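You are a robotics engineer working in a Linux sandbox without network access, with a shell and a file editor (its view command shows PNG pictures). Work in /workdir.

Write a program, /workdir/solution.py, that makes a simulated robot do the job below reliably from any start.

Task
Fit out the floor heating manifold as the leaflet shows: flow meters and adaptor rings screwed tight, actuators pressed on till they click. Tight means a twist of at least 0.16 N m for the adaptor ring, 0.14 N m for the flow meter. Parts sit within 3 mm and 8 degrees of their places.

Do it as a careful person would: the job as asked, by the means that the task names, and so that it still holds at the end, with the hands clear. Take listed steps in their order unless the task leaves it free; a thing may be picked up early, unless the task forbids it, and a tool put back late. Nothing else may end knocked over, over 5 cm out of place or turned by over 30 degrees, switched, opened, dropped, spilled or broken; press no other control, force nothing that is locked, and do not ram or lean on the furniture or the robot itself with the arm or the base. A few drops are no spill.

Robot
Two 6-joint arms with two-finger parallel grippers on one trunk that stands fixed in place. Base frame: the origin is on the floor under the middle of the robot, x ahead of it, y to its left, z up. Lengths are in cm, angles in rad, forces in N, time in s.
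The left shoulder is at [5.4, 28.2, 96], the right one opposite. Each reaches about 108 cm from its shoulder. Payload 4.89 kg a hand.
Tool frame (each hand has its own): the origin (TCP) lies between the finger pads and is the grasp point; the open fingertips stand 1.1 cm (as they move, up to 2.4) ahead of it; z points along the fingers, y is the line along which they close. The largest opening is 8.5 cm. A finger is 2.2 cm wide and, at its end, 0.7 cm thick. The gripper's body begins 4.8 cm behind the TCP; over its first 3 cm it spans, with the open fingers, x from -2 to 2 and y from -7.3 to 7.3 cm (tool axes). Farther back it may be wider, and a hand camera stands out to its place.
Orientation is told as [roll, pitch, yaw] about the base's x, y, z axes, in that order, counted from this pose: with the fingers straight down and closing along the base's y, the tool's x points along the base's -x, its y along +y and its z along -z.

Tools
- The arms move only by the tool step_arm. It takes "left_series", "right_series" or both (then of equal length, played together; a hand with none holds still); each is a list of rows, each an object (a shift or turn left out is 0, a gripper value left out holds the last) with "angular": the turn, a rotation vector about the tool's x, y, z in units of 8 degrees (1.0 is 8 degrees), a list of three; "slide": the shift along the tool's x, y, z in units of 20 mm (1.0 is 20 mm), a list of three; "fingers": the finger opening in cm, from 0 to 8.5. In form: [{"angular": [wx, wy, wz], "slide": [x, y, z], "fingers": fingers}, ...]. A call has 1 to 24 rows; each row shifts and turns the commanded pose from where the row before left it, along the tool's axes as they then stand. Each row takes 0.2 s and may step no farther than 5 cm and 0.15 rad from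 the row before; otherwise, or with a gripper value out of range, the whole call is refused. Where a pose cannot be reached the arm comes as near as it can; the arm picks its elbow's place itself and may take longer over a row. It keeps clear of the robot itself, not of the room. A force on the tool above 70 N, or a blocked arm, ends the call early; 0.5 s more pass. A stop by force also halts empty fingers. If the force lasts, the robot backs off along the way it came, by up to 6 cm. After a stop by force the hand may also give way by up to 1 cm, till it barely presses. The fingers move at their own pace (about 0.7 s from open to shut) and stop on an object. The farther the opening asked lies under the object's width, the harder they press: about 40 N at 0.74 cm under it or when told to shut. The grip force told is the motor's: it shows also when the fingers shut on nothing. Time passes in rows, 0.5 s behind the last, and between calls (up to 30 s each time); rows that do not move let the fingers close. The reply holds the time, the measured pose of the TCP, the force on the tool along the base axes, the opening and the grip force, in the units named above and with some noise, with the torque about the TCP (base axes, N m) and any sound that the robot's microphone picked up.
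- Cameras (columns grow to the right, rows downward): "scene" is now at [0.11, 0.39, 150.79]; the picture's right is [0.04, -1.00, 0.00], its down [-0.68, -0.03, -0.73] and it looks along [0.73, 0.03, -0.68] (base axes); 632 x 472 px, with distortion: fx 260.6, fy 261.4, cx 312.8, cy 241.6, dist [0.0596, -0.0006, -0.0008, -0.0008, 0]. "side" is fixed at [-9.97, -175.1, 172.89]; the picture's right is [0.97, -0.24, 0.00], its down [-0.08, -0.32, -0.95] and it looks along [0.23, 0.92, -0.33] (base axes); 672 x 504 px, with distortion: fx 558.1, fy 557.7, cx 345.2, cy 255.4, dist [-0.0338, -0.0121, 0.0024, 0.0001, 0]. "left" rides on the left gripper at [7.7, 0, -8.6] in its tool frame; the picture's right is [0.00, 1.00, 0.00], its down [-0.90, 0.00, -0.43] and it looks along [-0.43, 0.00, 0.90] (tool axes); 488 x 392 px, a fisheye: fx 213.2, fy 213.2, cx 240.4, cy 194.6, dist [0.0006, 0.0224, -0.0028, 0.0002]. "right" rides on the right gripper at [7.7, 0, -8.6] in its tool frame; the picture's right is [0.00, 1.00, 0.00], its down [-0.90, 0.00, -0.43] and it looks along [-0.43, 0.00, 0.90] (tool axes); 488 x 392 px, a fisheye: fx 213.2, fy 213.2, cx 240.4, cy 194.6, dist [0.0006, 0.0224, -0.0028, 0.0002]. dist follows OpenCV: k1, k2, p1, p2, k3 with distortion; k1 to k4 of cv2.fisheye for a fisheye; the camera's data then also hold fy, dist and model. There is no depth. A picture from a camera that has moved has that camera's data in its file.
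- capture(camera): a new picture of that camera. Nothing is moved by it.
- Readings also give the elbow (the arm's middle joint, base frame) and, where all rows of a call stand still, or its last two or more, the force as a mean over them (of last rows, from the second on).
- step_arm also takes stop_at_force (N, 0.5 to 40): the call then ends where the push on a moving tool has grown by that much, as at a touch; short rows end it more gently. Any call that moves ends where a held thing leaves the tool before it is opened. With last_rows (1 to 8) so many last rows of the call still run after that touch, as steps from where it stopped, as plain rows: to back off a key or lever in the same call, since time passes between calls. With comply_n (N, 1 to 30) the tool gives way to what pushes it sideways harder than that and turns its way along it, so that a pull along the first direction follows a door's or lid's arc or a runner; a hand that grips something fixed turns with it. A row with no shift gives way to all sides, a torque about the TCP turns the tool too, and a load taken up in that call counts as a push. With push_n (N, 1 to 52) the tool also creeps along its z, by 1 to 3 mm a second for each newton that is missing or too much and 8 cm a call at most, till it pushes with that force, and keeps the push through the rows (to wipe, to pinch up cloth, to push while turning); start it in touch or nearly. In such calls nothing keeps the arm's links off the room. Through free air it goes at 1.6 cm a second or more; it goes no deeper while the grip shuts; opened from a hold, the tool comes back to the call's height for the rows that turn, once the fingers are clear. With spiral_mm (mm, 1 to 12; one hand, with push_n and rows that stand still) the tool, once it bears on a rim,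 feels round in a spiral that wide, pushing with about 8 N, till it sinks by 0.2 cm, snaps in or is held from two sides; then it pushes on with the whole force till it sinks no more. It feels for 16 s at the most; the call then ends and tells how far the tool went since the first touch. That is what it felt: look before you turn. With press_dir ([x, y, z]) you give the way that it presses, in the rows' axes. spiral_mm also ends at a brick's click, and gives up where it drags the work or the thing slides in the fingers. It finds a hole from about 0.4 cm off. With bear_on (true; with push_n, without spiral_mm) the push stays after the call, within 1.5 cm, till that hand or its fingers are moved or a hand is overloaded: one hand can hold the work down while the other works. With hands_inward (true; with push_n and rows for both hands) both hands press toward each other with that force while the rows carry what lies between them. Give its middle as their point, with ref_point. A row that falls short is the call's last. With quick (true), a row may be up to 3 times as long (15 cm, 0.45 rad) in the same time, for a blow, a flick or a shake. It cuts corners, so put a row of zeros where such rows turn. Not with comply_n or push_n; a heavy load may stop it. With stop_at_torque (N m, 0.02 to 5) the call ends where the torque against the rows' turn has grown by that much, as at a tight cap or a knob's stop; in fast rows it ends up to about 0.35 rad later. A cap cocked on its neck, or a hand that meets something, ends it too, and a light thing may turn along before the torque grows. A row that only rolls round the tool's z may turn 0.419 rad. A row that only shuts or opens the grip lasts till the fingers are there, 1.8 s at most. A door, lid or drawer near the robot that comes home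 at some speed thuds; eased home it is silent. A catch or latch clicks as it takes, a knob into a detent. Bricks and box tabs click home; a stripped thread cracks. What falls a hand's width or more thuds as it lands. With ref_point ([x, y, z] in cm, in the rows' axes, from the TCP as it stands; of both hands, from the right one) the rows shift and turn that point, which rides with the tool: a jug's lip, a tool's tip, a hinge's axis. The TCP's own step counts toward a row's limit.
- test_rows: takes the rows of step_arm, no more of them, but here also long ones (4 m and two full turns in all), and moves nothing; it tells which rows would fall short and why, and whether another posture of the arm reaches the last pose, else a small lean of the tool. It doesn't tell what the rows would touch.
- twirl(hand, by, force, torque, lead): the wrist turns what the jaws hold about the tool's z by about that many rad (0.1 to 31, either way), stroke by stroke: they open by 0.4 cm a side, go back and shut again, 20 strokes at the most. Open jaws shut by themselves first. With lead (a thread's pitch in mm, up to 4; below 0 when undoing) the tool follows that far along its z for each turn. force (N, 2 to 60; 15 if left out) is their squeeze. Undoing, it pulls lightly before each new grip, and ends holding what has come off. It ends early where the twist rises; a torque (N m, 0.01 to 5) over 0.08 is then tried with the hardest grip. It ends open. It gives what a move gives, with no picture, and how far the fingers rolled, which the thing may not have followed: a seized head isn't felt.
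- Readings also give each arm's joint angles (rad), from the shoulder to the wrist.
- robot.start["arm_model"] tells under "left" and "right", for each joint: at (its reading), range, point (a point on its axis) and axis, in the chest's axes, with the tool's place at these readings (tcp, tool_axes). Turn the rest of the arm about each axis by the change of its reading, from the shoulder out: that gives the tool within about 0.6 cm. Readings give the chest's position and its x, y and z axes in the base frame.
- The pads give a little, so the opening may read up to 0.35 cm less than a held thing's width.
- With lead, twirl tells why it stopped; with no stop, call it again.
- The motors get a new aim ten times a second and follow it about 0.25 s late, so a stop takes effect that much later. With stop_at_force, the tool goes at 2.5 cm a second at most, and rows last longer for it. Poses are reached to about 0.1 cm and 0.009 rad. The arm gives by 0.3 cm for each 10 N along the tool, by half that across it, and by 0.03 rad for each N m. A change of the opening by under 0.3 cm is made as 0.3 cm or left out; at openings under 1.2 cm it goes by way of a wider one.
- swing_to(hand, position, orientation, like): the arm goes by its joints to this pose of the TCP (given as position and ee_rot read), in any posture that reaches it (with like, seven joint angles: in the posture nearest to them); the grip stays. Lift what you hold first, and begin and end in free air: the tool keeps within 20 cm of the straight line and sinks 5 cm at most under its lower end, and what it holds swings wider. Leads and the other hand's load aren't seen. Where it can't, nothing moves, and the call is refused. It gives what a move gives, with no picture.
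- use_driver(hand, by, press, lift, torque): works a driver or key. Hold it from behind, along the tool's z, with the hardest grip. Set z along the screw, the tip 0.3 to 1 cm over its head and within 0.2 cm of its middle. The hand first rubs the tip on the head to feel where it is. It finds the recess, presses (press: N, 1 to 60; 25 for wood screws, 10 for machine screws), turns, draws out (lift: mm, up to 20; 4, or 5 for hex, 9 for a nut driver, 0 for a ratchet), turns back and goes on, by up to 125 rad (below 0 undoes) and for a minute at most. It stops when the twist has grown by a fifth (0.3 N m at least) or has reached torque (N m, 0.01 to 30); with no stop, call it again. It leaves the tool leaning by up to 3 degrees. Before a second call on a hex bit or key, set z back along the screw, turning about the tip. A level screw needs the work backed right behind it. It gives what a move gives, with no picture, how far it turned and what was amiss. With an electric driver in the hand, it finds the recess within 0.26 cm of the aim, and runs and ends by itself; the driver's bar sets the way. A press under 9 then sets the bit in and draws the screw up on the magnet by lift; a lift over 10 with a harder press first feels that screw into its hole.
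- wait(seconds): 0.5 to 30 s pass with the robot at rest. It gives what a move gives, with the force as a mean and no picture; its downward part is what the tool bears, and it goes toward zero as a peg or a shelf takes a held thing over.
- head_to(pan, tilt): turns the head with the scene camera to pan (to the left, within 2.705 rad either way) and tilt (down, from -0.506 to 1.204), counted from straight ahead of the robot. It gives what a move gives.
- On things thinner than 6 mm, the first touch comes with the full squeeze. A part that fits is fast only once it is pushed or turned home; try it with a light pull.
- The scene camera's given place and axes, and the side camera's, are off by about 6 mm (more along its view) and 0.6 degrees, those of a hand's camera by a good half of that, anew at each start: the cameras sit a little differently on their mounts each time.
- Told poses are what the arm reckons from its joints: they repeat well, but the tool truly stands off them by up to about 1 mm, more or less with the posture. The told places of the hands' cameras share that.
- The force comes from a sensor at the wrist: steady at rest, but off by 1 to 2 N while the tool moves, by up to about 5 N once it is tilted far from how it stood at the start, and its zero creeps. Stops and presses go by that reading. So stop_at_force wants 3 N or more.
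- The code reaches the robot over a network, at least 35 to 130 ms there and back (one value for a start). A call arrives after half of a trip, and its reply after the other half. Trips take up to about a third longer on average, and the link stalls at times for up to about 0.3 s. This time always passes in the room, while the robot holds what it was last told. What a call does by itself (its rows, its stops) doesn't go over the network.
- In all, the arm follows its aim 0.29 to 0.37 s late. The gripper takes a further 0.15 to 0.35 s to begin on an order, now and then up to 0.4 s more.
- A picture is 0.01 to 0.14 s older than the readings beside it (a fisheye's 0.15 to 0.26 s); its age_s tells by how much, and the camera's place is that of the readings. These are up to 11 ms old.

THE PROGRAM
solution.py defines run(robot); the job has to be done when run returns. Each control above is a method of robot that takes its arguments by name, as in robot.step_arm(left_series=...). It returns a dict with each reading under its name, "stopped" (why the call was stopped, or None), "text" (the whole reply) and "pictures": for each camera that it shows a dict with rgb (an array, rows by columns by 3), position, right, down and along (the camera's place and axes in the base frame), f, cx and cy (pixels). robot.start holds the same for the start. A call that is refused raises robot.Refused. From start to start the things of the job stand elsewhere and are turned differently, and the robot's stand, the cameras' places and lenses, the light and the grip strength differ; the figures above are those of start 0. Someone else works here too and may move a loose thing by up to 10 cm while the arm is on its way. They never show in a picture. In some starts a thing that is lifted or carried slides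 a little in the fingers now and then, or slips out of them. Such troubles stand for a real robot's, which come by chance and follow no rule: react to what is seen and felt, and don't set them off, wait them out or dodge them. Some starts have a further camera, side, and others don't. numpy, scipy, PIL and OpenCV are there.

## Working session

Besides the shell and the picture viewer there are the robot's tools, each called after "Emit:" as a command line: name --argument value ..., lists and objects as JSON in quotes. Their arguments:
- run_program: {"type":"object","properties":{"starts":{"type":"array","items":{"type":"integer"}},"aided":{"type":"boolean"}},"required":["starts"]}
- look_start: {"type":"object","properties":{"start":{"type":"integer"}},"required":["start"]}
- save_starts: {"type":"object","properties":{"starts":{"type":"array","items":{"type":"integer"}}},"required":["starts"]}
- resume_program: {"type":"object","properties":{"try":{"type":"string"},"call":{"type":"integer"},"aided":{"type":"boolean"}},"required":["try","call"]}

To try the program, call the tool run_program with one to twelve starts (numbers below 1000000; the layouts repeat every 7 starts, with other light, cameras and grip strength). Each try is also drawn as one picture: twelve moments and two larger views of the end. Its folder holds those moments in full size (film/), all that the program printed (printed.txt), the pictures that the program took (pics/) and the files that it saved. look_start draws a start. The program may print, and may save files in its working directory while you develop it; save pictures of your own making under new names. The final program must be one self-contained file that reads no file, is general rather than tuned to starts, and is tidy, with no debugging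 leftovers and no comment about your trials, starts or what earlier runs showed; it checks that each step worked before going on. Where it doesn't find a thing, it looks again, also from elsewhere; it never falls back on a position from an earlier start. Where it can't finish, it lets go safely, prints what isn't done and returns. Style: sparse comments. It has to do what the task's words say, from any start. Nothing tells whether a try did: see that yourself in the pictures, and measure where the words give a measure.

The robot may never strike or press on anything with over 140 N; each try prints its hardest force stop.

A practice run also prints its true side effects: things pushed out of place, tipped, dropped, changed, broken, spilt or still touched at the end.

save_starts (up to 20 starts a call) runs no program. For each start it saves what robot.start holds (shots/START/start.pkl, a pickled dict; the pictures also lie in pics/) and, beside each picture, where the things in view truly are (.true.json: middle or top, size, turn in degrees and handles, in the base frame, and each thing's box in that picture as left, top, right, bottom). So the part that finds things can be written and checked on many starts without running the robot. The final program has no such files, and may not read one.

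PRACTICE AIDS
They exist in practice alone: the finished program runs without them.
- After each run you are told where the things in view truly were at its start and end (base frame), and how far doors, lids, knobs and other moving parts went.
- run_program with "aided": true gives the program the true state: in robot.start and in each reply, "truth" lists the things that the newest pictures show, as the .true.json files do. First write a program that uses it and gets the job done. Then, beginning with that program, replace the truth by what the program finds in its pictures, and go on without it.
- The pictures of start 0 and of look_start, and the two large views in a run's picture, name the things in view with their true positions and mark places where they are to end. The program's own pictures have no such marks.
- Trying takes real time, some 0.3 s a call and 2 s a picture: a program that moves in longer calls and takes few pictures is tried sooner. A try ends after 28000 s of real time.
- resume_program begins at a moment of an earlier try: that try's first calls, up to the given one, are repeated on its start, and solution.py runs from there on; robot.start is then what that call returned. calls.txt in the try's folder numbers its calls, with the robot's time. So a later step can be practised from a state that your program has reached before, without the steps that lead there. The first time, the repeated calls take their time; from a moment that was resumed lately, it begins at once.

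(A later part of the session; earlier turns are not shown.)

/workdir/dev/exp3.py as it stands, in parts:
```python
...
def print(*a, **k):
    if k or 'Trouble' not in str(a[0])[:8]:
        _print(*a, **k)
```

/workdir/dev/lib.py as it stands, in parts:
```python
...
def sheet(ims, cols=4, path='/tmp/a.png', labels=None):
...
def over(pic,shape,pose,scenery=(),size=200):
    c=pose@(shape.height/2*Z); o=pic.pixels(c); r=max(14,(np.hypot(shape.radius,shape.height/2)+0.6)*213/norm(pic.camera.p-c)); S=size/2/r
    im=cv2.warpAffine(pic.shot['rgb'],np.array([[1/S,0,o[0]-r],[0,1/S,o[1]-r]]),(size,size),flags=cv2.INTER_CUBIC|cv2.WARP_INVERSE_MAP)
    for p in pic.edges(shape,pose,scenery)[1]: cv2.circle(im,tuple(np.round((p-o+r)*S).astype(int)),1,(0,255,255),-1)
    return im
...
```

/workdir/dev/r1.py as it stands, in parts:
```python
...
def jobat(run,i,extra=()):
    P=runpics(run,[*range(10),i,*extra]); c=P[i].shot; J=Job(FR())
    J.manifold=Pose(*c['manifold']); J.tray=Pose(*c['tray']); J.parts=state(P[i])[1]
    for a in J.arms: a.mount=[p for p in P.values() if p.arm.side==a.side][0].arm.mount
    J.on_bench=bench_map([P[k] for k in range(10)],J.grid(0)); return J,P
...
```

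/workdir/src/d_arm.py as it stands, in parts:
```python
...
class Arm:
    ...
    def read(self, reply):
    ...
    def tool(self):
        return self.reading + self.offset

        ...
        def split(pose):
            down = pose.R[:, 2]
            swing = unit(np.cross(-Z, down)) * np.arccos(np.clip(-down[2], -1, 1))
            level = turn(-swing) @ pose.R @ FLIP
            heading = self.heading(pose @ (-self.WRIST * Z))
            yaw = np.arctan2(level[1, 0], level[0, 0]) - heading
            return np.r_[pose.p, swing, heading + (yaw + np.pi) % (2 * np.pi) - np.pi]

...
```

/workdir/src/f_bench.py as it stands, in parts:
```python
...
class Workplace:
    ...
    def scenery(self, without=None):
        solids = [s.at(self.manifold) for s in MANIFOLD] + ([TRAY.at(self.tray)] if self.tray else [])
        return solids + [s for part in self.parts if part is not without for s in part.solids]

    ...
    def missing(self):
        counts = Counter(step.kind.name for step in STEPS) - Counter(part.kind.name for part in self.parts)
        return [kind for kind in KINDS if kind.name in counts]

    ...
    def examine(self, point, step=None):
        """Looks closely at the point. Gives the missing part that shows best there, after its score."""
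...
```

```bash
cd /workdir; cat src/f_bench.py
```

```text
# ---------------------------------------------------------------- finding the way about the bench

def note(*a): pass


class Workplace:
    """What stands where on the bench, and how the hands get about and look."""

    def __init__(self, robot):
        self.robot = robot
        self.arms = [Arm(robot, 'right'), Arm(robot, 'left')]
        self.manifold = self.tray = self.on_bench = self.active = None
        self.parts, self.refuted = [], []

    @property
    def bench(self):
        return self.manifold.p[2] if self.manifold else BENCH_HEIGHT

    def grid(self, height):
        return plan_grid((45, 107), (-75, 66), self.bench + height, 0.5)

    def seat(self, step, height):
        return self.manifold @ Pose(step.socket + height * Z, UPRIGHT)

    def scenery(self, without=None):
        solids = [s.at(self.manifold) for s in MANIFOLD] + ([TRAY.at(self.tray)] if self.tray else [])
        return solids + [s for part in self.parts if part is not without for s in part.solids]

    def obstacles(self, without=None, socket=None):
        """The scenery and the bench. The fingertips may come close to flat tops."""
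        solids = [s.at(self.manifold) for s in MANIFOLD
                  if socket is None or norm((s.pose.p - socket)[:2]) > 0.1 or not s.round]
        solids += [TRAY.at(self.tray + -0.5 * Z)] if self.tray else []
        solids.append(slab(self.bench - 0.5))
        return solids + [s for part in self.parts if part is not without for s in part.solids]

    def over_tray(self, point, margin=0.0):
        return bool(self.tray) and TRAY.at(self.tray).distance(np.r_[point[:2], self.bench + 1.3]) < margin

    def missing(self):
        counts = Counter(step.kind.name for step in STEPS) - Counter(part.kind.name for part in self.parts)
        return [kind for kind in KINDS if kind.name in counts]

    # -------- moving

    def parking(self, arm):
        return Pose(np.array([52, -48 * arm.sign, self.bench + 32]), attitude(0, 0))

    def use(self, arm):
        if self.active not in (None, arm):
            self.travel(self.active, self.parking(self.active))
        self.active = arm

    def travel(self, arm, goal, fingers=None):
        """Takes the hand up, across and down to the goal."""
        solids = self.obstacles() + [slab(self.bench + 7.5)]
        here, gap = arm.tool, max(arm.gap, fingers or 0)
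        carried = arm.hold @ arm.load.kind.shape.skin if arm.load else np.zeros((0, 3))
        for height in np.arange(min(here.p[2], goal.p[2], self.bench + 38), self.bench + 40, 1.5):
            across = arm.between(*(p + max(height - p.p[2], 0) * Z for p in (here, goal)))
            if all(arm.clearance(pose, gap, solids, carried) > 1.2 for pose in across):
                break
        if norm(across[0].p - here.p) < 0.1:
            across = across[1:]
        elif gap > arm.gap + 0.3:
            arm.move(across[:1], rest=0)
            across = across[1:]
        arm.move(across + [goal] * bool(norm(across[-1].p - goal.p) > 0.01), fingers)
        if arm.stopped or norm(arm.tool.p - goal.p) > 1:
            raise Trouble(f'the {arm.side} hand did not get through')

    def move_both(self, goals):
        goals = [[arm.within_reach(goal)] for arm, goal in zip(self.arms, goals)]
        count = max(len(rows_through(arm.tool, goal)[0]) for arm, goal in zip(self.arms, goals))
        right, left = ([{**row, 'fingers': 8.5} for row in rows_through(arm.tool, goal, least=count)[0] + [{}] * 2]
                       for arm, goal in zip(self.arms, goals))
        for i in range(0, count + 2, 24):
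            reply = self.robot.step_arm(right_series=right[i:i + 24], left_series=left[i:i + 24])
            for arm in self.arms:
                arm.read(reply)

    # -------- looking

    def survey(self, shift=0.0):
        """Pictures of the whole bench from both hands."""
        self.use(None)
        pictures = []
        for x, y, z, yaw, tilt in ((73, 43, 25, 0, 0), (90, 43, 24, 0, .1), (90, 19, 24, 0, .1),
                                   (74, 17, 27, 0, 0), (84, 20, 25, 1.5, 0)):
            self.move_both([Pose(np.array([x + shift, (shift - y) * arm.sign, self.bench + z]),
                                 attitude(yaw * arm.sign, tilt)) for arm in self.arms])
            pictures += [arm.look() for arm in self.arms]
        self.move_both([self.parking(arm) for arm in self.arms])
        return pictures

    def viewpoint(self, arm, target, yaw, tilt, distance, solids):
        axes = attitude(arm.heading(target) + yaw, tilt)
        pose = arm.within_reach(Pose(target - distance * axes[:, 2], axes))
        while arm.clearance(pose, 8.5, solids) < 2.5:
            pose = arm.within_reach(pose + 1.5 * Z)
        return pose

    def view(self, arm, pose):
        self.use(arm)
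        self.travel(arm, pose, 8.5)
        return arm.look()

    def close_views(self, target, part=None, arm=None, count=3):
        """Pictures of the target from clear and different ways."""
        arm = arm or self.arms[int(target[1] > 0)]
        probes = target + np.vstack([1.2 * UPRIGHT, -0.8 * UPRIGHT])
        scenery, solids = self.scenery(part), self.obstacles() + [slab(self.bench + 4)]
        options, chosen = [], []
        for yaw, tilt in product(np.arange(-2.4, 2.5, 0.8), (-0.3, 0.1, 0.5, 0.9)):
            pose = self.viewpoint(arm, target, yaw, tilt, 6, solids)
            camera = pose @ arm.mount
            sight = unit(target - camera.p)
            if arm.slack(pose) > 1 and arm.roll(pose) < 2.8 and sight @ camera.R[:, 2] > 0.8:
                worth = unhidden(probes, camera.p, scenery).mean() - 0.03 * (norm(target - camera.p) + abs(yaw))
                options.append((worth, sight, yaw, pose))
        for _ in range(min(count, len(options))):
            chosen.append(max(options, key=lambda o: o[0] - sum(0.6 * ramp(o[1] @ c[1], 0.6, 1) for c in chosen)))
        return [self.view(arm, pose) for *_, pose in sorted(chosen, key=itemgetter(2))]

    def side_views(self):
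        """Pictures of what the manifold and the tray hide from above."""
        return [picture for x, y in product((-1, 6, 13), (-10, 1, 14))
                for picture in self.close_views(self.manifold @ (x, y, 1.5), count=1)]

    # -------- finding things

    def calibrate(self, arm, overview):
        target = self.manifold @ (3, np.clip(-40 * arm.sign - self.manifold.p[1], -3, 6), 9.6)
        views = ((0, .75, 7), (0, 0, 6), (-1.5, 0, 7), (1.5, 0, 7), (.6, .5, 6), (-.6, .5, 8))
        pictures = [self.view(arm, self.viewpoint(arm, target, -yaw * arm.sign, *rest, self.obstacles()))
                    for yaw, *rest in views]
        seen, agreement = calibrate(arm, pictures + overview, self.manifold, MANIFOLD)
        note('calibrated', arm.side, seen.p, agreement, arm.mount.p)
        if agreement < 0.55:
            raise Trouble(f'the {arm.side} camera does not agree with the manifold')
        return seen

    def find_manifold(self, shift):
        self.manifold = None
        pictures = self.survey(shift)
        score, pose = spot_manifold(pictures, self.bench)
        note('manifold', score, pose.p)
        if score < 0.4:
            raise Trouble('the manifold is not to be seen')
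        right, left = self.arms
        self.manifold = pose
        self.manifold = self.calibrate(left, pictures[5:8:2])
        right.offset = right.offset + self.manifold.p - self.calibrate(right, pictures[4:7:2]).p
        self.on_bench = bench_map(pictures, self.grid(0))
        return pictures

    def spots(self, kind, pictures, height):
        """Where the kind's colours show at that height, apart from known things."""
        grid, scenery = self.grid(height), self.scenery()
        level, tones = np.zeros(grid.shape[:2]), tone_map(pictures, grid[self.on_bench], scenery)
        level[self.on_bench] = np.sqrt(tones[:, kind.tones].sum(1) * tones[:, ODD])
        points = [p for p in blobs(level, grid, kind.shape.radius) if min(s.distance(p) for s in scenery) > 0.3]
        holes = list(self.tray @ METER_HOLES + height * Z) if kind is METERS and self.tray else []
        return holes + points[:30]

    def is_free(self, point):
        return all(s.distance(point) > 0.5 for part in self.parts for s in part.solids)

    def add(self, part):
        self.parts.append(part)
        dials = [other.pose.p for kind in DIALS for other in self.parts if other.kind is kind
                 and other.tilt < 0.1 and other.pose.p[2] < self.bench + 1.5]
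        if part.kind in DIALS and len(dials) == 2 and abs(norm(dials[1] - dials[0]) - 7) < 1:
            along = unit((dials[1] - dials[0]) * (1, 1, 0))
            self.tray = Pose(np.r_[np.mean(dials, 0)[:2], self.bench], np.array([np.cross(along, Z), along, Z]).T)

    def take_stock(self, pictures):
        """Adds the parts that the pictures plainly show standing as they were laid out."""
        for kinds in (DIALS, [kind for kind in KINDS if kind not in DIALS]):
            scenery = self.scenery()
            found = [(best_shift(kind, Pose(point - kind.band * Z, UPRIGHT), pictures, scenery, 1.4, 0.2), kind)
                     for kind in kinds for point in self.spots(kind, pictures, kind.stand + kind.band)]
            self.admit([(score, Part(kind, pose)) for (score, pose), kind in found], 0.7)

    def poses_at(self, kind, point, step, tilts, yaws):
        """The ways in which a part may rest at the point: in the step's socket, in a hole of the tray,
        or at one of the tilts on the bench or the tray."""
        if point[2] > self.bench + 8:
            heights = np.r_[step.home, np.arange(step.rest, step.clear + 0.3, 0.6)]
            return [self.seat(step, height) for height in heights] if kind is step.kind else []
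        below = np.r_[point[:2], self.bench]
        tops = {TRAY_HEIGHT * self.over_tray(point, margin) for margin in (-1, 1)}
        poses = [Pose(below + height * Z, UPRIGHT) for height in (kind.stand, *tops) if kind.stand]
        return poses + [lying(kind, below + top * Z, tilt, yaw) for top, tilt in product(tops, tilts)
                        for yaw in np.arange(1 if tilt in (UP, DOWN) else yaws) * 2 * np.pi / yaws]

    def forget(self, part):
        self.parts.remove(part)
        self.refuted.append(part)

    def doubt(self, part):
        return 0.15 * sum(other.kind is part.kind and norm(other.middle - part.middle) < 1.5
                          for other in self.refuted)

    def fits(self, kind, poses, pictures):
        """Scores and parts, fitted to the pictures from the likeliest of the poses."""
        scenery = self.scenery()
        guesses = [best_shift(kind, pose, pictures, scenery, 1.8, 0.2) for pose in poses]
        for _, guess in sorted(guesses, key=SCORE)[-4:]:
            free = Part(kind, fit_pose(kind.shape, guess, pictures, scenery))
            for part, odds in ((free.settled(guess), 0), (free, 0.08)):
                yield best_shift(kind, part.pose, pictures, scenery, 0.1, 0.1)[0] - odds - self.doubt(part), part

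    def examine(self, point, step=None):
        """Looks closely at the point. Gives the missing part that shows best there, after its score."""
        pictures = self.close_views(point)
        found = [fit for kind in self.missing()
                 for fit in self.fits(kind, self.poses_at(kind, point, step, kind.rests, 24), pictures)]
        if all(score < 0.85 for score, _ in found):
            found += [(score - 0.05, part) for kind in self.missing()
                      for score, part in self.fits(kind, self.poses_at(kind, point, step, LEANS, 12), pictures)]
        score, part = max(found, key=SCORE, default=(0, None))
        note('examined', point, [score], [part.tilt if part else 0], part and part.kind.name, part and part.pose.p, part and part.pose.R[:, 2])
        if part and step and part.kind is step.kind and part.tilt < 0.3:
            off = part.pose.p - self.seat(step, step.rest).p
            if norm(off[:2]) < 0.4 and -1 < off[2] < 0.3:
                part.pose, part.step = self.seat(step, step.rest), step
        return score, part

    def admit(self, found, least):
        for score, part in sorted(found, key=SCORE, reverse=True):
            if score > least and part.kind in self.missing() and self.is_free(part.middle):
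                self.add(part)
                note('found', part.kind.name, part.pose.p, score)

    def search(self, pictures, step=None):
        """Finds the missing parts however they lie, looking from more places as needed. A part
        may also sit in the socket of the step, if one is given."""
        examined, found = [], []
        for more in (list, self.side_views, lambda: self.survey(4)):
            if not self.missing():
                break
            pictures = pictures + more()
            scenery, leads = self.scenery(), []
            for kind in self.missing():
                points = self.spots(kind, pictures, 2) + self.spots(kind, pictures, 4.5)[:10]
                for point in points + ([self.seat(step, 1).p] if step else []):
                    guesses = [best_shift(kind, pose, pictures, scenery, 1.5, 0.3)
                               for pose in self.poses_at(kind, point, step, kind.rests, 12)]
                    for score, pose in sorted(guesses, key=SCORE)[-1:]:
                        leads.append((score - self.doubt(Part(kind, pose)), Part(kind, pose)))
            limit = len(examined) + len(STEPS) - len(self.parts) + 2
            note('candidates', [f[0] for f in sorted(leads, key=SCORE)[-5:]])
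            for score, part in sorted(leads, key=SCORE, reverse=True):
                fresh = all(norm(part.middle - point) > 2 for point in examined) and self.is_free(part.middle)
                if score > 0.3 and fresh and part.kind in self.missing() and len(examined) < limit:
                    examined.append(part.middle)
                    found.append(self.examine(part.middle, step))
                    self.admit(found, 0.75)
        self.admit(found, 0.5)

    def look_again(self, step):
        pictures = self.survey()
        self.parts = [part for part in self.parts if part.step
                      or best_shift(part.kind, part.pose, pictures, self.scenery(part), 0.3, 0.15)[0] > 0.45]
        note('missing', *[kind.name for kind in self.missing()])
        self.search(pictures, step)

    def locate(self, part, pictures):
        """Corrects a part's place by the pictures; says whether it is still about there."""
        shape, scenery = part.kind.shape, self.scenery(part)
        score, pose = best_shift(part.kind, part.pose, pictures, scenery, 1.0, 0.1)
        note('locate', part.kind.name, score, pose.p - part.pose.p)
        if score > 0.6:
            x, _ = adjust([0, 0], lambda x: [(p, shape, pose + (*x, 0), scenery) for p in pictures], (2, 1.4), 1)
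            part.pose = pose + (*x, 0)
        return score > 0.6

    def sight_socket(self, step, picture):
        """How far the manifold near this socket shows off its place, for the arm as it stands."""
        arm = picture.arm
        shapes = [(shape, self.manifold @ Pose(p, UPRIGHT)) for shape, p in SOCKETS]
        shapes += [(part.kind.shape, part.pose) for part in self.parts if part.step]
        shapes = [s for s in shapes if norm((s[1].p - self.manifold @ step.socket)[:2]) < 7]
        hiding = self.scenery()
        if arm.load:
            hiding += Part(arm.load.kind, arm.tool @ arm.hold).solids

        def sights(x):
            moved = [s._replace(pose=s.pose + (*x, 0)) for s in hiding]
            return [(picture, shape, pose + (*x, 0), moved) for shape, pose in shapes]

        x, agreement = adjust([0, 0], sights, (3, 2, 1.4), 10)
        note('socket', x, agreement)
        return np.r_[x, 0] if agreement > 0.4 and norm(x) < 0.4 else np.zeros(3)

    def shows_home(self, part, pictures):
        step = part.step
        heights = np.arange(-0.4, step.clear - step.home + 0.3, 0.05)
        scores = likeness(part.kind, self.seat(step, step.home), pictures, self.scenery(part), np.outer(heights, Z))
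        note('verify', heights[scores.argmax()], scores.max())
        return scores.max() > 0.55 and heights[scores.argmax()] < 0.28

    def free_spots(self, part):
        """Open places on the bench, well within reach and from its edge."""
        grid = self.grid(0)[::4, ::4].reshape(-1, 3)
        room = distance_transform_edt(self.on_bench, 0.5)[::4, ::4].ravel() - 1
        for solid in self.scenery(part):
            room = np.minimum(room, solid.distance(grid + solid.pose.p[2] * Z - self.bench * Z))
        worth = np.minimum(room, 9) - 0.06 * norm(grid - part.pose.p) - 0.2 * np.abs(grid[:, 0] - 70)
        spots = []
        for point in grid[np.argsort(-worth)[:60]]:
            if all(norm(point - spot) > 7 for spot in spots):
                spots.append(point)
        return spots[:2]
```

```bash
cd /workdir; cat src/g_job.py; cat dev/exp3.py
```

```text
# ---------------------------------------------------------------- the job

def yaws_between(first, last, pace):
    return np.linspace(first, last, int(abs(last - first) / pace) + 2)[1:]


class Job(Workplace):
    ATTEMPTS = 6
    THREAD = 6 * np.pi
    TIGHT, FIRM, NUDGES = 0.2, 0.35, 20

    def __init__(self, robot):
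        super().__init__(robot)
        self.way = self.reached = None

    def arm_choice(self):
        return [(0.1 * (arm is not self.active), arm) for arm in self.arms]

    def source(self, part):
        height = part.pose.p[2] - self.bench
        in_hole = part.tilt < 0.5 and (height > 7 or (height < 2.3 and self.over_tray(part.pose.p)))
        return part, self.obstacles(part), not in_hole

    # -------- carrying

    def pick(self, plan):
        arm, part, kind, width = plan.arm, plan.part, plan.part.kind, plan.grip.width
        planned = part.pose.p
        tips = plan.pick[-1] @ (fingertip(width) * Z)
        rise = max(self.bench + 9.5 - tips[2], 5) * Z
        self.use(arm)
        self.travel(arm, plan.pick[-1] + rise, 7)
        if not self.locate(part, [arm.look()]):
            if not self.locate(part, self.close_views(part.middle, part, arm, 2)):
                self.forget(part)
                raise Trouble(f'the {kind.name} is no longer where it was')
            self.travel(arm, plan.pick[-1] + rise, 7)
        self.forget(part)
        self.way = way = [pose + (part.pose.p - planned) for pose in plan.pick]
        arm.move([way[-1] + rise], width + PLAY, rest=4)
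        arm.move(way[::-1], step=0.5, stop_at_force=6)
        note('at grip', arm.tool.p - way[0].p, arm.force)
        if arm.stopped and norm(arm.tool.p - way[0].p) > 0.25:
            raise Trouble(f'the fingers met something on their way to the {kind.name}')
        arm.grip(kind, width)
        self.refuted.remove(part)
        arm.load, arm.hold, arm.span = part, plan.grip.pose.inverse(), arm.gap
        arm.move(way[1:] + [way[-1] + 2.5 * Z], step=0.8, rest=0)

    def set_down(self, arm, way):
        if norm((arm.tool.p - way[-1].p)[:2]) > 1 and arm.tool.p[2] > way[-1].p[2] + 1:
            self.travel(arm, way[-1] + 4 * Z)
        self.way = way
        arm.move([*way[:0:-1], way[0] + -0.4 * Z], step=0.4, stop_at_force=8)
        self.back_out(arm)

    def back_out(self, arm):
        if arm.shut:
            arm.release()
        if self.way and arm.tool.p[2] < self.way[-1].p[2]:
            arm.move(self.way[-1:], step=0.8, rest=0)
        arm.rise(5)

    def let_go(self):
        """Empties the working hand without dropping anything."""
        arm = self.active
        if arm:
            arm.span = None
            arm.play([{}] * 4)
            if arm.load and arm.gap > 0.5:
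                arm.hold = arm.hold @ Pose(-2 * Z, UPRIGHT)
                self.set_down(arm, self.way)
            else:
                self.back_out(arm)

    def rearrange(self, parts):
        """Takes a part that lies badly to an open place, the right way up if one grip can do that."""
        kind, best, least = parts[0].kind, None, np.inf
        for (detour, tilt), part in product(zip((0, 1.8, 3.2), kind.rests), parts):
            if detour < least:
                goals = [lying(kind, spot, tilt, yaw) for spot in self.free_spots(part)
                         for yaw in ((0,) if tilt in (UP, DOWN) else (np.pi, np.pi / 2, -np.pi / 2))]
                plan = plan_carry(self.arm_choice(), turning_grips(kind, part.tilt, tilt), [self.source(part)],
                                  goals, self.obstacles(part))
                if plan and plan.cost + detour < least:
                    best, least = plan, plan.cost + detour
        if not best:
            for part in parts:
                self.forget(part)
            raise Trouble(f'no {kind.name} can be got at')
        note('rearrange', best.part.tilt, Part(kind, best.put[0] @ best.grip.pose.inverse()).tilt, best.arm.side, best.cost, best.grip.width, np.arccos(-best.pick[0].R[2, 2]), np.arccos(-best.put[0].R[2, 2]), best.put[0].p)
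        self.pick(best)
        self.set_down(best.arm, best.put)
        self.admit([self.examine(Part(kind, best.put[0] @ best.arm.hold).middle)], 0.6)

    def bring(self, step):
        kind = step.kind
        for _ in range(5):
            parts = [part for part in self.parts if part.kind is kind and not part.step]
            if not parts:
                raise Trouble(f'no {kind.name} is to be seen')
            ready = [part for part in parts if part.tilt < 0.15 or UP not in kind.rests]
            grips = [grip for grip in socket_grips(kind)
                     if all(lean_and_height(kind, grip, part.tilt)[1] > 0.25 for part in ready)]
            plan = plan_carry(self.arm_choice(), grips, [self.source(part) for part in ready],
                              [self.seat(step, step.rest)], self.obstacles(socket=step.socket))
            if plan:
                note('plan', kind.name, plan.arm.side, plan.cost, 'tilt', np.arccos(-plan.grip.pose.R[2, 2]), len(plan.pick))
                self.pick(plan)
                return self.put(step, plan)
            self.rearrange(parts)
        raise Trouble(f'the {kind.name} does not come to lie well')

    def put(self, step, plan):
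        arm, part, kind = plan.arm, plan.part, step.kind
        clear = (step.clear - step.rest + 0.4) * Z
        try:
            self.travel(arm, plan.put[0] + clear + 1.1 * Z)
        finally:
            if norm((arm.tool.p - plan.put[0].p)[:2]) < 5:
                self.reached = step
        picture = arm.look()
        slide, agreement = slide_in_hand(picture, kind, arm.hold)
        note('hold', slide, agreement)
        if agreement < 0.4:
            raise Trouble(f'the {kind.name} has turned in the fingers')
        tool = plan.put[0] + self.sight_socket(step, picture) + -slide * Z
        arm.clicked = False
        arm.move([tool + clear, tool + -0.6 * Z], step=0.3, stop_at_force=8)
        note('put', arm.tool.p - tool.p, arm.force)
        if arm.tool.p[2] > tool.p[2] + 0.28:
            arm.push_down(12, 8, spiral_mm=4)
            note('spiral', arm.tool.p - tool.p, arm.force, arm.stopped)
        if arm.tool.p[2] > tool.p[2] + 0.4 + max(slide, 0):
            raise Trouble(f'the {kind.name} did not go in')
        arm.release()
        part.pose, part.step = self.seat(step, step.rest), step
        self.parts.append(part)
        arm.rise(5)
        return part

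    # -------- fastening

    def close_in(self, part):
        """Brings the open fingers round a seated part. Gives the arm, the span of yaws in which it
        can turn, and the tool's pose by yaw and by the part's height."""
        step = part.step
        arm, grip, low, high = plan_strokes(self.arm_choice(), part.kind, self.seat(step, step.home),
                                            self.obstacles(part, step.socket))
        note('strokes', arm.side, np.arccos(-grip.R[2, 2]), low, high)
        shift = np.zeros(3)

        def tool(yaw, height):
            return spun(self.seat(step, height), yaw) @ grip + shift

        self.use(arm)
        self.way = None
        self.travel(arm, tool((low + high) / 2, step.rest + 5), part.kind.width + PLAY)
        shift = self.sight_socket(step, arm.look())
        arm.move([tool((low + high) / 2, step.rest)], step=0.5, stop_at_force=6)
        if arm.stopped:
            raise Trouble(f'the fingers met something beside the {part.kind.name}')
        return arm, low, high, tool

    def screw(self, part):
        step, axis = part.step, part.pose.p
        arm, low, high, tool = self.close_in(part)
        yaw, turned, twists = (low + high) / 2, 0.0, [0]
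        for _ in range(int(2.5 * self.THREAD / (high - low)) + 2):
            height = np.interp(turned, (0, self.THREAD), (step.rest, step.home))
            arm.move([tool(y, height) for y in yaws_between(yaw, high, 0.146)], chained=True)
            e0, f0 = np.r_[arm.tool.p - arm.aim.p, 10 * rotation(arm.tool.R @ arm.aim.R.T)], arm.force
            idle = arm.twist(axis)
            arm.grip(part.kind)
            f1 = arm.force
            near_end = turned + high - low > self.THREAD - 1.5
            arm.move([tool(y, height - 0.4) for y in yaws_between(high, low, 0.07 if near_end else 0.146)],
                     chained=True, stop_at_torque=0.15)
            yaw = high + rotation(arm.tool.R @ tool(high, 0).R.T)[2]
            turned += high - yaw
            note('stroke', turned, e0, f1 - f0, arm.force - f0, arm.twist(axis) - idle, arm.gap)
            twists = [0] if arm.stopped else []
            while 0 < len(twists) < self.NUDGES and max(twists) < self.FIRM and yaw > low:
                yaw -= 0.03
                arm.move([tool(yaw, height - 0.2)], rest=3, chained=True)
                twists.append(arm.twist(axis) - idle)
            note('twists', twists) if twists else None
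            arm.fingers(part.kind.width + PLAY)
            if max(twists, default=0) > (self.TIGHT if len(twists) == self.NUDGES else self.FIRM):
                arm.rise(5)
                return
        raise Trouble(f'the {part.kind.name} does not get tight')

    def press(self, part):
        if any(arm.clicked for arm in self.arms):
            return
        top = part.pose @ ((part.kind.shape.height + fingertip(0)) * Z)
        arm = max(self.arms, key=lambda a: a.slack(Pose(top, FLIP)) + 5 * (a is self.active))
        tool = Pose(top, attitude(arm.heading(top), 0))
        self.use(arm)
        self.travel(arm, tool + 3 * Z, 0)
        arm.move([tool + self.sight_socket(part.step, arm.look()) + -0.6 * Z], step=0.3, stop_at_force=5)
        note('touch', arm.tool.p - tool.p, arm.force)
        for force in (34, 50):
            if not arm.clicked:
                arm.push_down(force, 12)
                note('press', arm.tool.p - tool.p, arm.force, arm.clicked)
        arm.rise(5)
        if not arm.clicked:
            self.tug(part)

    def tug(self, part):
        arm, low, high, tool = self.close_in(part)
        idle = arm.force[2]
        arm.grip(part.kind)
        arm.move([tool((low + high) / 2, part.step.rest + 0.35)], step=0.2, chained=True)
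        holds = arm.force[2] < idle - 3
        note('tug', arm.force[2] - idle)
        arm.move([tool((low + high) / 2, part.step.rest)], step=0.2, chained=True)
        self.back_out(arm)
        if not holds:
            raise Trouble(f'the {part.kind.name} has not clicked on')

    # -------- the whole

    def feel_for(self, part):
        self.forget(part)
        arm = self.close_in(part)[0]
        arm.grip(part.kind)
        self.back_out(arm)
        self.parts.append(self.refuted.pop())

    def fit(self, step):
        part = next((part for part in self.parts if part.step is step), None)
        if part:
            self.feel_for(part)
        else:
            part = self.bring(step)
        if step.kind in (METERS, RINGS):
            self.screw(part)
        elif step.kind is ACTUATORS:
            self.press(part)
        part.pose = self.seat(step, step.home)
        if not (self.shows_home(part, [self.active.look()])
                or self.shows_home(part, self.close_views(part.middle, part, self.active))):
            raise Trouble(f'the {step.kind.name} does not sit right')

    def recover(self, step):
        self.parts = [part for part in self.parts if part.step is not step]
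        self.look_again(step if self.reached is step else None)

    def insist(self, action, recover):
        for attempt in range(self.ATTEMPTS):
            try:
                if attempt:
                    self.let_go()
                    recover()
                return action(attempt)
            except (Trouble, self.robot.Refused) as trouble:
                note('TROUBLE', str(trouble))
                print(f'Trouble: {trouble}.')
        raise Trouble('the trouble does not go away')

    def run(self):
        to_do = list(STEPS)
        try:
            pictures = self.insist(lambda attempt: self.find_manifold((0, -4, 4)[attempt % 3]), list)
            self.take_stock(pictures)
            self.insist(lambda _: self.search(pictures), list)
            while to_do:
                for arm in self.arms:
                    arm.clicked = False
                self.insist(lambda _: self.fit(to_do[0]), lambda: self.recover(to_do[0]))
                to_do.pop(0)
        except Trouble:
            print('Not fitted: ' + ', '.join(step.kind.name for step in to_do) + '.')
            with suppress(Trouble, self.robot.Refused):
                self.let_go()
        with suppress(Trouble, self.robot.Refused):
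            self.use(None)


def run(robot):
    Job(robot).run()


# ---- every part is toppled once near where it stood, and that part must be used (practice only)
import random as _random


class Job(Job):
    def put(self, step, plan):
        arm, rng = plan.arm, self.rng
        if id(step) not in self.dropped:
            self.dropped.add(id(step))
            solids, carried = self.obstacles(), arm.hold @ step.kind.shape.skin
            for _ in range(60):
                tilt = rng.choice((-1, 1)) * rng.uniform(0.3, 0.9) * (rng.random() < 0.8)
                up = arm.tool + rng.uniform(0, 8) * Z
                pose = Pose(up.p + (rng.uniform(-1, 1), rng.uniform(-1, 1), 0), up.R @ turn(tilt * Y))
                if arm.reaches(pose) and all(arm.clearance(p, 6, solids, carried) > 0.3 for p in arm.between(up, pose)):
                    arm.move([up, pose])
                    break
            else:
                tilt = 0
            note('DROP', step.kind.name, tilt, arm.tool.p)
            for part in self.parts:
                if part.kind is step.kind and not part.step:
                    part.step = 'reserved'
            self.robot.step_arm(**{f'{arm.side}_series': [{'fingers': min(8.5, arm.gap + 1.5)}, {}, {}]})
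            arm.span = None
            arm.play([{}])
            arm.load, arm.shut = None, False
            raise Trouble('forced drop')
        return super().put(step, plan)

    def examine(self, *a):
        score, part = super().examine(*a)
        if part:
            note('   ', _truth(part.kind, part.pose))
        return score, part

    def run(self):
        self.dropped = set()
        self.rng = _random.Random(int(self.robot.start['pictures']['scene']['rgb'].sum()))
        pictures = self.insist(lambda attempt: self.find_manifold((0, -4, 4)[attempt % 3]), list)
        self.take_stock(pictures)
        self.insist(lambda _: self.search(pictures), list)
        self.ATTEMPTS = 4
        failed, out = set(), ''
        for i, step in enumerate(STEPS):
            needs = {COLLARS.name: i - 3, RINGS.name: i - 3, ACTUATORS.name: i - 3}.get(step.kind.name)
            if needs in failed:
                failed.add(i)
                out += '-'
                continue
            for arm in self.arms:
                arm.clicked = False
            try:
                self.insist(lambda _: self.fit(step), lambda: self.recover(step))
                out += 'o'
                note('OK', step.kind.name)
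            except Trouble:
                out += 'F'
                failed.add(i)
                note('FAILED', step.kind.name)
                with suppress(Trouble):
                    self.let_go()
                for part in self.parts:
                    if part.kind is step.kind and not part.step:
                        part.step = 'lost'
                if step.kind in self.missing():
                    self.parts.append(Part(step.kind, Pose(np.array([0., 0, 0]), UPRIGHT)))
                    self.parts[-1].step = 'lost'
            for part in self.parts:
                if part.step == 'reserved':
                    part.step = None
        _print(out)
        self.use(None)


_print = print
def print(*a, **k):
    if k or 'Trouble' not in str(a[0])[:8]:
        _print(*a, **k)
```

```bash
cd /workdir; dev/build.sh; cat dev/lib.py dev/r1.py dev/e3.py dev/r2.py dev/fails.py dev/stats.py
```

```text
1548 solution.py
import glob, pickle, time, sys
from PIL import Image
for f in sorted(glob.glob('/workdir/src/[a-z]_*.py')): exec(compile(open(f).read(), f, 'exec'))
np.set_printoptions(suppress=True,linewidth=170,precision=2)
class FA:
    def __init__(s,c):
        s.offset=np.zeros(3); s.side=c['side']
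        s.mount=Pose(c['p'],c['R']).inverse()@Pose(np.array(c['position']),np.array([c['right'],c['down'],c['along']]).T)
def pics(path):
    L=pickle.load(open(path,'rb')); A={}; out=[]
    for c in L:
        a=A.setdefault(c['side'],FA(c)); a.reading=Pose(c['p'],c['R']); a.gap=c['gap']; out.append(Picture(a,c))
    return A,out
def survey(s): return pics(glob.glob('/workdir/runs/0[01][09]_start%d/log.pkl'%s)[0])
def sheet(ims, cols=4, path='/tmp/a.png', labels=None):
    h=max(i.shape[0] for i in ims); w=max(i.shape[1] for i in ims)
    rows=(len(ims)+cols-1)//cols
    W=np.zeros((rows*h,cols*w,3),np.uint8)
    for k,im in enumerate(ims):
        im=np.ascontiguousarray(im).copy()
        if labels is not None: cv2.putText(im,str(labels[k]),(3,14),0,0.45,(0,255,0),1)
        W[k//cols*h:k//cols*h+im.shape[0],k%cols*w:k%cols*w+im.shape[1]]=im
    Image.fromarray(W).save(path)
def over(pic,shape,pose,scenery=(),size=200):
    c=pose@(shape.height/2*Z); o=pic.pixels(c); r=max(14,(np.hypot(shape.radius,shape.height/2)+0.6)*213/norm(pic.camera.p-c)); S=size/2/r
    im=cv2.warpAffine(pic.shot['rgb'],np.array([[1/S,0,o[0]-r],[0,1/S,o[1]-r]]),(size,size),flags=cv2.INTER_CUBIC|cv2.WARP_INVERSE_MAP)
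    for p in pic.edges(shape,pose,scenery)[1]: cv2.circle(im,tuple(np.round((p-o+r)*S).astype(int)),1,(0,255,255),-1)
    return im
KIND={k.name:k for k in [METERS,COLLARS,RED_DIAL,BLUE_DIAL,INSERTS,RINGS,ACTUATORS]}
class LA:
    def __init__(s,c,last):
        s.side=c['side']; s.offset=last['offset']; s.mount=Pose(*last['mount']); s.reading=Pose(c['p'],c['R']); s.gap=c['gap']
def runpics(name,idx=None):
    L=pickle.load(open('/workdir/runs/%s/log.pkl'%name,'rb')); last={c['side']:c for c in L}
    return {i:Picture(LA(c,last[c['side']]),c) for i,c in enumerate(L) if idx is None or i in idx}
def state(pic):
    c=pic.shot; M=Pose(*c['manifold']); parts=[Part(KIND[n],Pose(*p)) for n,p,f,h in c['parts'] if not h]
    for q,r in zip(parts,[r for r in c['parts'] if not r[3]]): q.step=r[2]
    return M,parts
def scen(pic,*without):
    M,parts=state(pic); c=pic.shot
    return [s.at(M) for s in MANIFOLD]+([TRAY.at(Pose(*c['tray']))] if c['tray'] else [])+[s for q in parts if all(norm(q.pose.p-w)>0.5 for w in without) for s in q.solids]
def crop(pic,c,r,size=200):
    o=pic.pixels(c); r=r*213/norm(pic.camera.p-c); S=size/2/r
    return cv2.warpAffine(pic.shot['rgb'],np.array([[1/S,0,o[0]-r],[0,1/S,o[1]-r]]),(size,size),flags=cv2.INTER_CUBIC|cv2.WARP_INVERSE_MAP)
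exec(open('/workdir/dev/lib.py').read())
class FR:
    def __init__(s,n=0): s.start=pickle.load(open('/workdir/shots/%d/start.pkl'%n,'rb'))
def jobat(run,i,extra=()):
    P=runpics(run,[*range(10),i,*extra]); c=P[i].shot; J=Job(FR())
    J.manifold=Pose(*c['manifold']); J.tray=Pose(*c['tray']); J.parts=state(P[i])[1]
    for a in J.arms: a.mount=[p for p in P.values() if p.arm.side==a.side][0].arm.mount
    J.on_bench=bench_map([P[k] for k in range(10)],J.grid(0)); return J,P
def axes(z):
    z=unit(np.array(z,float)); return turn(np.arctan2(z[1],z[0])*Z)@turn(np.arccos(z[2])*Y)
if __name__=='__main__':
  for run,i,kind,p,z in (('018_start30',38,METERS,(86.37,-15.2,75.15),(-.96,-.29,.01)),('018_start30',127,METERS,(99.86,-40.48,75.22),(-.07,1,-.02)),
     ('018_start30',298,INSERTS,(77.35,16.07,74.73),(.4,-.91,.1)),('018_start30',383,INSERTS,(66.97,39.3,74.77),(.78,-.62,.08)),('018_start32',109,METERS,(97.65,-25.38,75.16),(-.98,.2,.02))):
    J,P=jobat(run,i); part=Part(kind,Pose(np.array(p),axes(z))); J.parts.append(part)
    print(run,kind.name,part.tilt,J.free_spots(part))
    for tilt in (UP,SIDE):
        G=side_grips(kind,part.tilt,tilt); print('  ',tilt,len(G),'cost',np.sort([g[0] for g in G])[:3])
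        _,sol,loose=J.source(part)
        for arm in J.arms:
            c=[approach(arm,kind,part.pose,g,sol,9,81,loose).cost for _,g in G]; print('     pick',arm.side,np.sort(c)[:3])
            goals=[lying(kind,s,tilt,y) for s in J.free_spots(part)[:1] for y in ((np.pi,np.pi/2,-np.pi/2) if tilt else (0,))]
            c=[approach(arm,kind,goal,g,sol,9,84).cost for _,g in G for goal in goals]; print('     put',arm.side,np.sort(c)[:3])
exec(open('/workdir/dev/e1.py').read().split("def one")[0])
def one(run):
    global note
    J,Q,parts=load(run); out=[]
    def note(*a):
        out.append(a)
    t=time.time(); J.take_stock(Q)
    bad=[(a[1],a[2].round(1),round(a[3],2)) for a in out if min([norm((q.pose.p-a[2])[:2]) for q in parts if q.kind.name==a[1]]+[9])>.6]
    return '%s %d %.1fs missing %s lowest %s bad %s'%(run,len(J.parts),time.time()-t,[k.name for k in J.missing()],[(a[1][-6:],round(float(a[3]),2)) for a in sorted(out,key=lambda a:a[3])[:3]],bad)
if __name__=='__main__':
    runs=sys.argv[1:] or RUNS
    for r in Pool(2).map(one,runs): print(r)
exec(open('/workdir/dev/r1.py').read().split("if __name__")[0])
def note(*a): print('   ',*[np.round(x,2) if not isinstance(x,(str,type(None))) else x for x in a])
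class Done(Exception): pass
def stop(*a): raise Done
for run,i,kind,p,z in (('018_start30',38,METERS,(86.37,-15.2,75.15),(-.96,-.29,.01)),('018_start30',127,METERS,(99.86,-40.48,75.22),(-.07,1,-.02)),
     ('018_start30',298,INSERTS,(77.35,16.07,74.73),(.4,-.91,.1)),('018_start30',383,INSERTS,(66.97,39.3,74.77),(.78,-.62,.08)),('018_start32',109,METERS,(97.65,-25.38,75.16),(-.98,.2,.02)),
     ('018_start28',269,INSERTS,(66.36,16.42,74.8),(.87,-.49,.06))):
    J,P=jobat(run,i); part=Part(kind,Pose(np.array(p),axes(z))); J.parts.append(part); J.pick=stop
    print(run,kind.name); t=time.time()
    try: J.rearrange([part])
    except Done: pass
    except Trouble as e: print(e)
    print('    %.1fs'%(time.time()-t))
import sys,re
d=sys.argv[1]; want=sys.argv[2] if len(sys.argv)>2 else 'FAILED'
L=open('/workdir/runs/%s/notes.txt'%d).read().split('\n')
blk=[];n=0
for l in L:
    w=l.split()
    if len(w)<4: continue
    if w[3]=='DROP': blk=[]
    if w[3] not in('stroke','twists','socket','strokes','missing','[reply]') and 'forced drop' not in l:
        l=re.sub(r'\s+',' ',l); l=re.sub(r'^ ?\S+ #\d+ ','',l)
        if w[3]=='examined':
            m=re.match(r'(p\d+) examined (\[.*?\]) (\[.*?\]) (\[.*?\]) (.*)',l)
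            sc=[float(x) for x in m[3][1:-1].split()]
            l='%s exam %s %s %s'%(m[1],m[2],max(sc,default=0),m[5])
        if w[3]=='TRUE' or w[3]=='no': blk[-1]+=' | '+l.split(' ',1)[1]; continue
        blk.append(l)
    if w[3] in('OK','FAILED'):
        if w[3]==want:
            print('-----',n); print('\n'.join(x[:190] for x in blk[:int(sys.argv[3]) if len(sys.argv)>3 else 22]))
        n+=1
import sys,glob,re,numpy as np
np.set_printoptions(suppress=True,linewidth=200,precision=2)
def nums(s): return [float(x) for x in re.findall(r'-?\d+\.?\d*(?:e-?\d+)?',s)]
for pat in sys.argv[1:]:
  for d in sorted(glob.glob('/workdir/runs/%s*'%pat)):
    L=open(d+'/notes.txt').read().split('\n')
    fin=[];last=None;ver=[];loc=[];hold=[];sock=[];cal=[];sp=0;found=[];exam=0;press=[]
    for l in L:
        w=l.split()
        if len(w)<4: continue
        k=w[3]; rest=l.split(k,1)[1]
        if k=='twists': last=max(nums(rest))
        if k=='verify':
            v=nums(rest.split('TRUE')[0]); ver.append(v[:2])
            if last is not None: fin.append(last)
            last=None
        if k=='locate': loc.append(nums(rest)[0])
        if k=='hold': hold.append(nums(rest))
        if k=='socket': sock.append(nums(rest))
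        if k=='calibrated': cal.append(nums(rest)[3])
        if k=='spiral': sp+=1
        if k=='examined': exam+=1
        if k=='manifold': man=nums(rest)[0]
        if k=='found': found.append(nums(rest)[-1])
        if k=='press': press.append(rest.split()[-1][0])
    ver,hold,sock=map(np.array,(ver,hold,sock))
    print(d.split('/')[-1],'man',man,'cal',cal,'found',min(found),'exam',exam,'loc',np.sort(loc)[:2],'hold',hold[:,1].min(),np.abs(hold[:,0]).max(),'sock',sock[:,2].min(),np.abs(sock[:,:2]).max(),'ver',ver[:,1].min(),ver[:,0].max(),'spiral',sp,'tw',np.array(fin),''.join(press),'cpu',L[-2].split()[-1])
```

```bash
cd /workdir; cat > dev/e4.py <<'EOF'
exec(open('/workdir/dev/r1.py').read().split("if __name__")[0])
def note(*a): print('   ',*[np.round(x,2) if not isinstance(x,(str,type(None))) else x for x in a])
ims=[]
for run,idx,pt in (('018_start28',(164,165,166),(93,-26,77.9)),('018_start28',(623,624,625),(90.2,-17.6,75.8)),('018_start30',(244,245,246),None)):
    J,P=jobat(run,idx[-1],idx); Q=[P[i] for i in idx]
    if pt is None:
        pt=np.mean([p.tool@(6*Z) for p in Q],0)
    J.close_views=lambda *a,**k:Q
    print(run,idx,[k.name for k in J.missing()],pt); t=time.time()
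    s,part=J.examine(np.array(pt,float)); print('   %.1fs'%(time.time()-t))
    ims+=[over(p,part.kind.shape,part.pose,J.scenery(),250) for p in Q]
sheet(ims,3)
EOF
python dev/e4.py; timeout 500 python dev/e3.py 2>&1 | tail -20
```

```text
018_start28 (164, 165, 166) ['red thermometer'] (93, -26, 77.9)
    examined [ 93.  -26.   77.9] [1.02] [0.77] red thermometer [ 92.77 -27.09  76.43] [0.13 0.69 0.72]
   2.3s
018_start28 (623, 624, 625) ['blue thermometer'] (90.2, -17.6, 75.8)
    examined [ 90.2 -17.6  75.8] [0.78] [2.22] blue thermometer [ 88.66 -17.28  77.46] [ 0.78 -0.18 -0.61]
   5.2s
018_start30 (244, 245, 246) ['red thermometer'] [ 71.99 -36.97  76.32]
    examined [ 71.99 -36.97  76.32] [0.91] [1.56] red thermometer [ 73.78 -37.14  75.95] [-1.   -0.    0.01]
   2.4s
013_start0 17 15.7s missing [] lowest [('insert', 0.86), (' meter', 0.86), (' meter', 0.89)] bad [('flow meter', array([ 97.8, -29.8,  75.6]), np.float64(0.86))]
013_start1 17 15.5s missing [] lowest [('tuator', 0.86), ('tuator', 0.89), (' meter', 0.9)] bad [('flow meter', array([ 84.5, -25.3,  75.5]), np.float64(1.1))]
011_start3 17 15.7s missing [] lowest [(' meter', 0.8), (' meter', 0.81), (' meter', 0.82)] bad [('flow meter', array([ 92.8, -38.3,  75.5]), np.float64(0.82))]
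013_start4 17 16.5s missing [] lowest [(' meter', 0.8), (' meter', 0.86), (' meter', 0.86)] bad []
014_start12 17 15.8s missing [] lowest [(' meter', 0.82), (' meter', 0.84), (' meter', 0.89)] bad [('flow meter', array([ 94. , -47.8,  75.5]), np.float64(0.82))]
014_start13 17 15.0s missing [] lowest [('insert', 0.82), (' meter', 0.93), ('tuator', 0.93)] bad [('flow meter', array([ 93.7, -30.5,  75.6]), np.float64(0.93))]
012_start14 17 15.2s missing [] lowest [(' meter', 0.84), (' meter', 0.87), (' meter', 0.93)] bad [('flow meter', array([ 97.9, -29.7,  75.5]), np.float64(0.84))]
014_start15 17 15.2s missing [] lowest [('tuator', 0.85), ('tuator', 0.86), ('r ring', 0.92)] bad [('flow meter', array([ 84.6, -25.3,  75.6]), np.float64(1.19))]
014_start16 17 14.6s missing [] lowest [(' meter', 0.86), (' meter', 0.89), (' meter', 0.97)] bad [('flow meter', array([ 94.7, -35.2,  75.5]), np.float64(0.86))]
014_start17 17 14.2s missing [] lowest [(' meter', 0.83), (' meter', 0.85), (' meter', 0.87)] bad [('flow meter', array([ 92.8, -38.3,  75.6]), np.float64(0.85))]
014_start18 17 15.3s missing [] lowest [(' meter', 0.88), (' meter', 0.91), (' meter', 0.91)] bad [('flow meter', array([ 96.7, -43.8,  75.5]), np.float64(0.91))]
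012_start19 16 15.1s missing ['flow meter'] lowest [(' meter', 0.71), (' meter', 0.73), ('ometer', 0.93)] bad []
013_start5 17 16.1s missing [] lowest [('ometer', 0.88), (' meter', 0.93), ('collar', 0.95)] bad []
014_start10 16 15.0s missing ['actuator'] lowest [('insert', 0.82), ('tuator', 0.85), ('collar', 0.85)] bad [('flow meter', array([ 92.8, -38.3,  75.5]), np.float64(0.95))]
014_start7 16 15.7s missing ['actuator'] lowest [('insert', 0.7), ('tuator', 0.75), ('collar', 0.83)] bad [('flow meter', array([ 97.9, -29.7,  75.5]), np.float64(0.99))]
```

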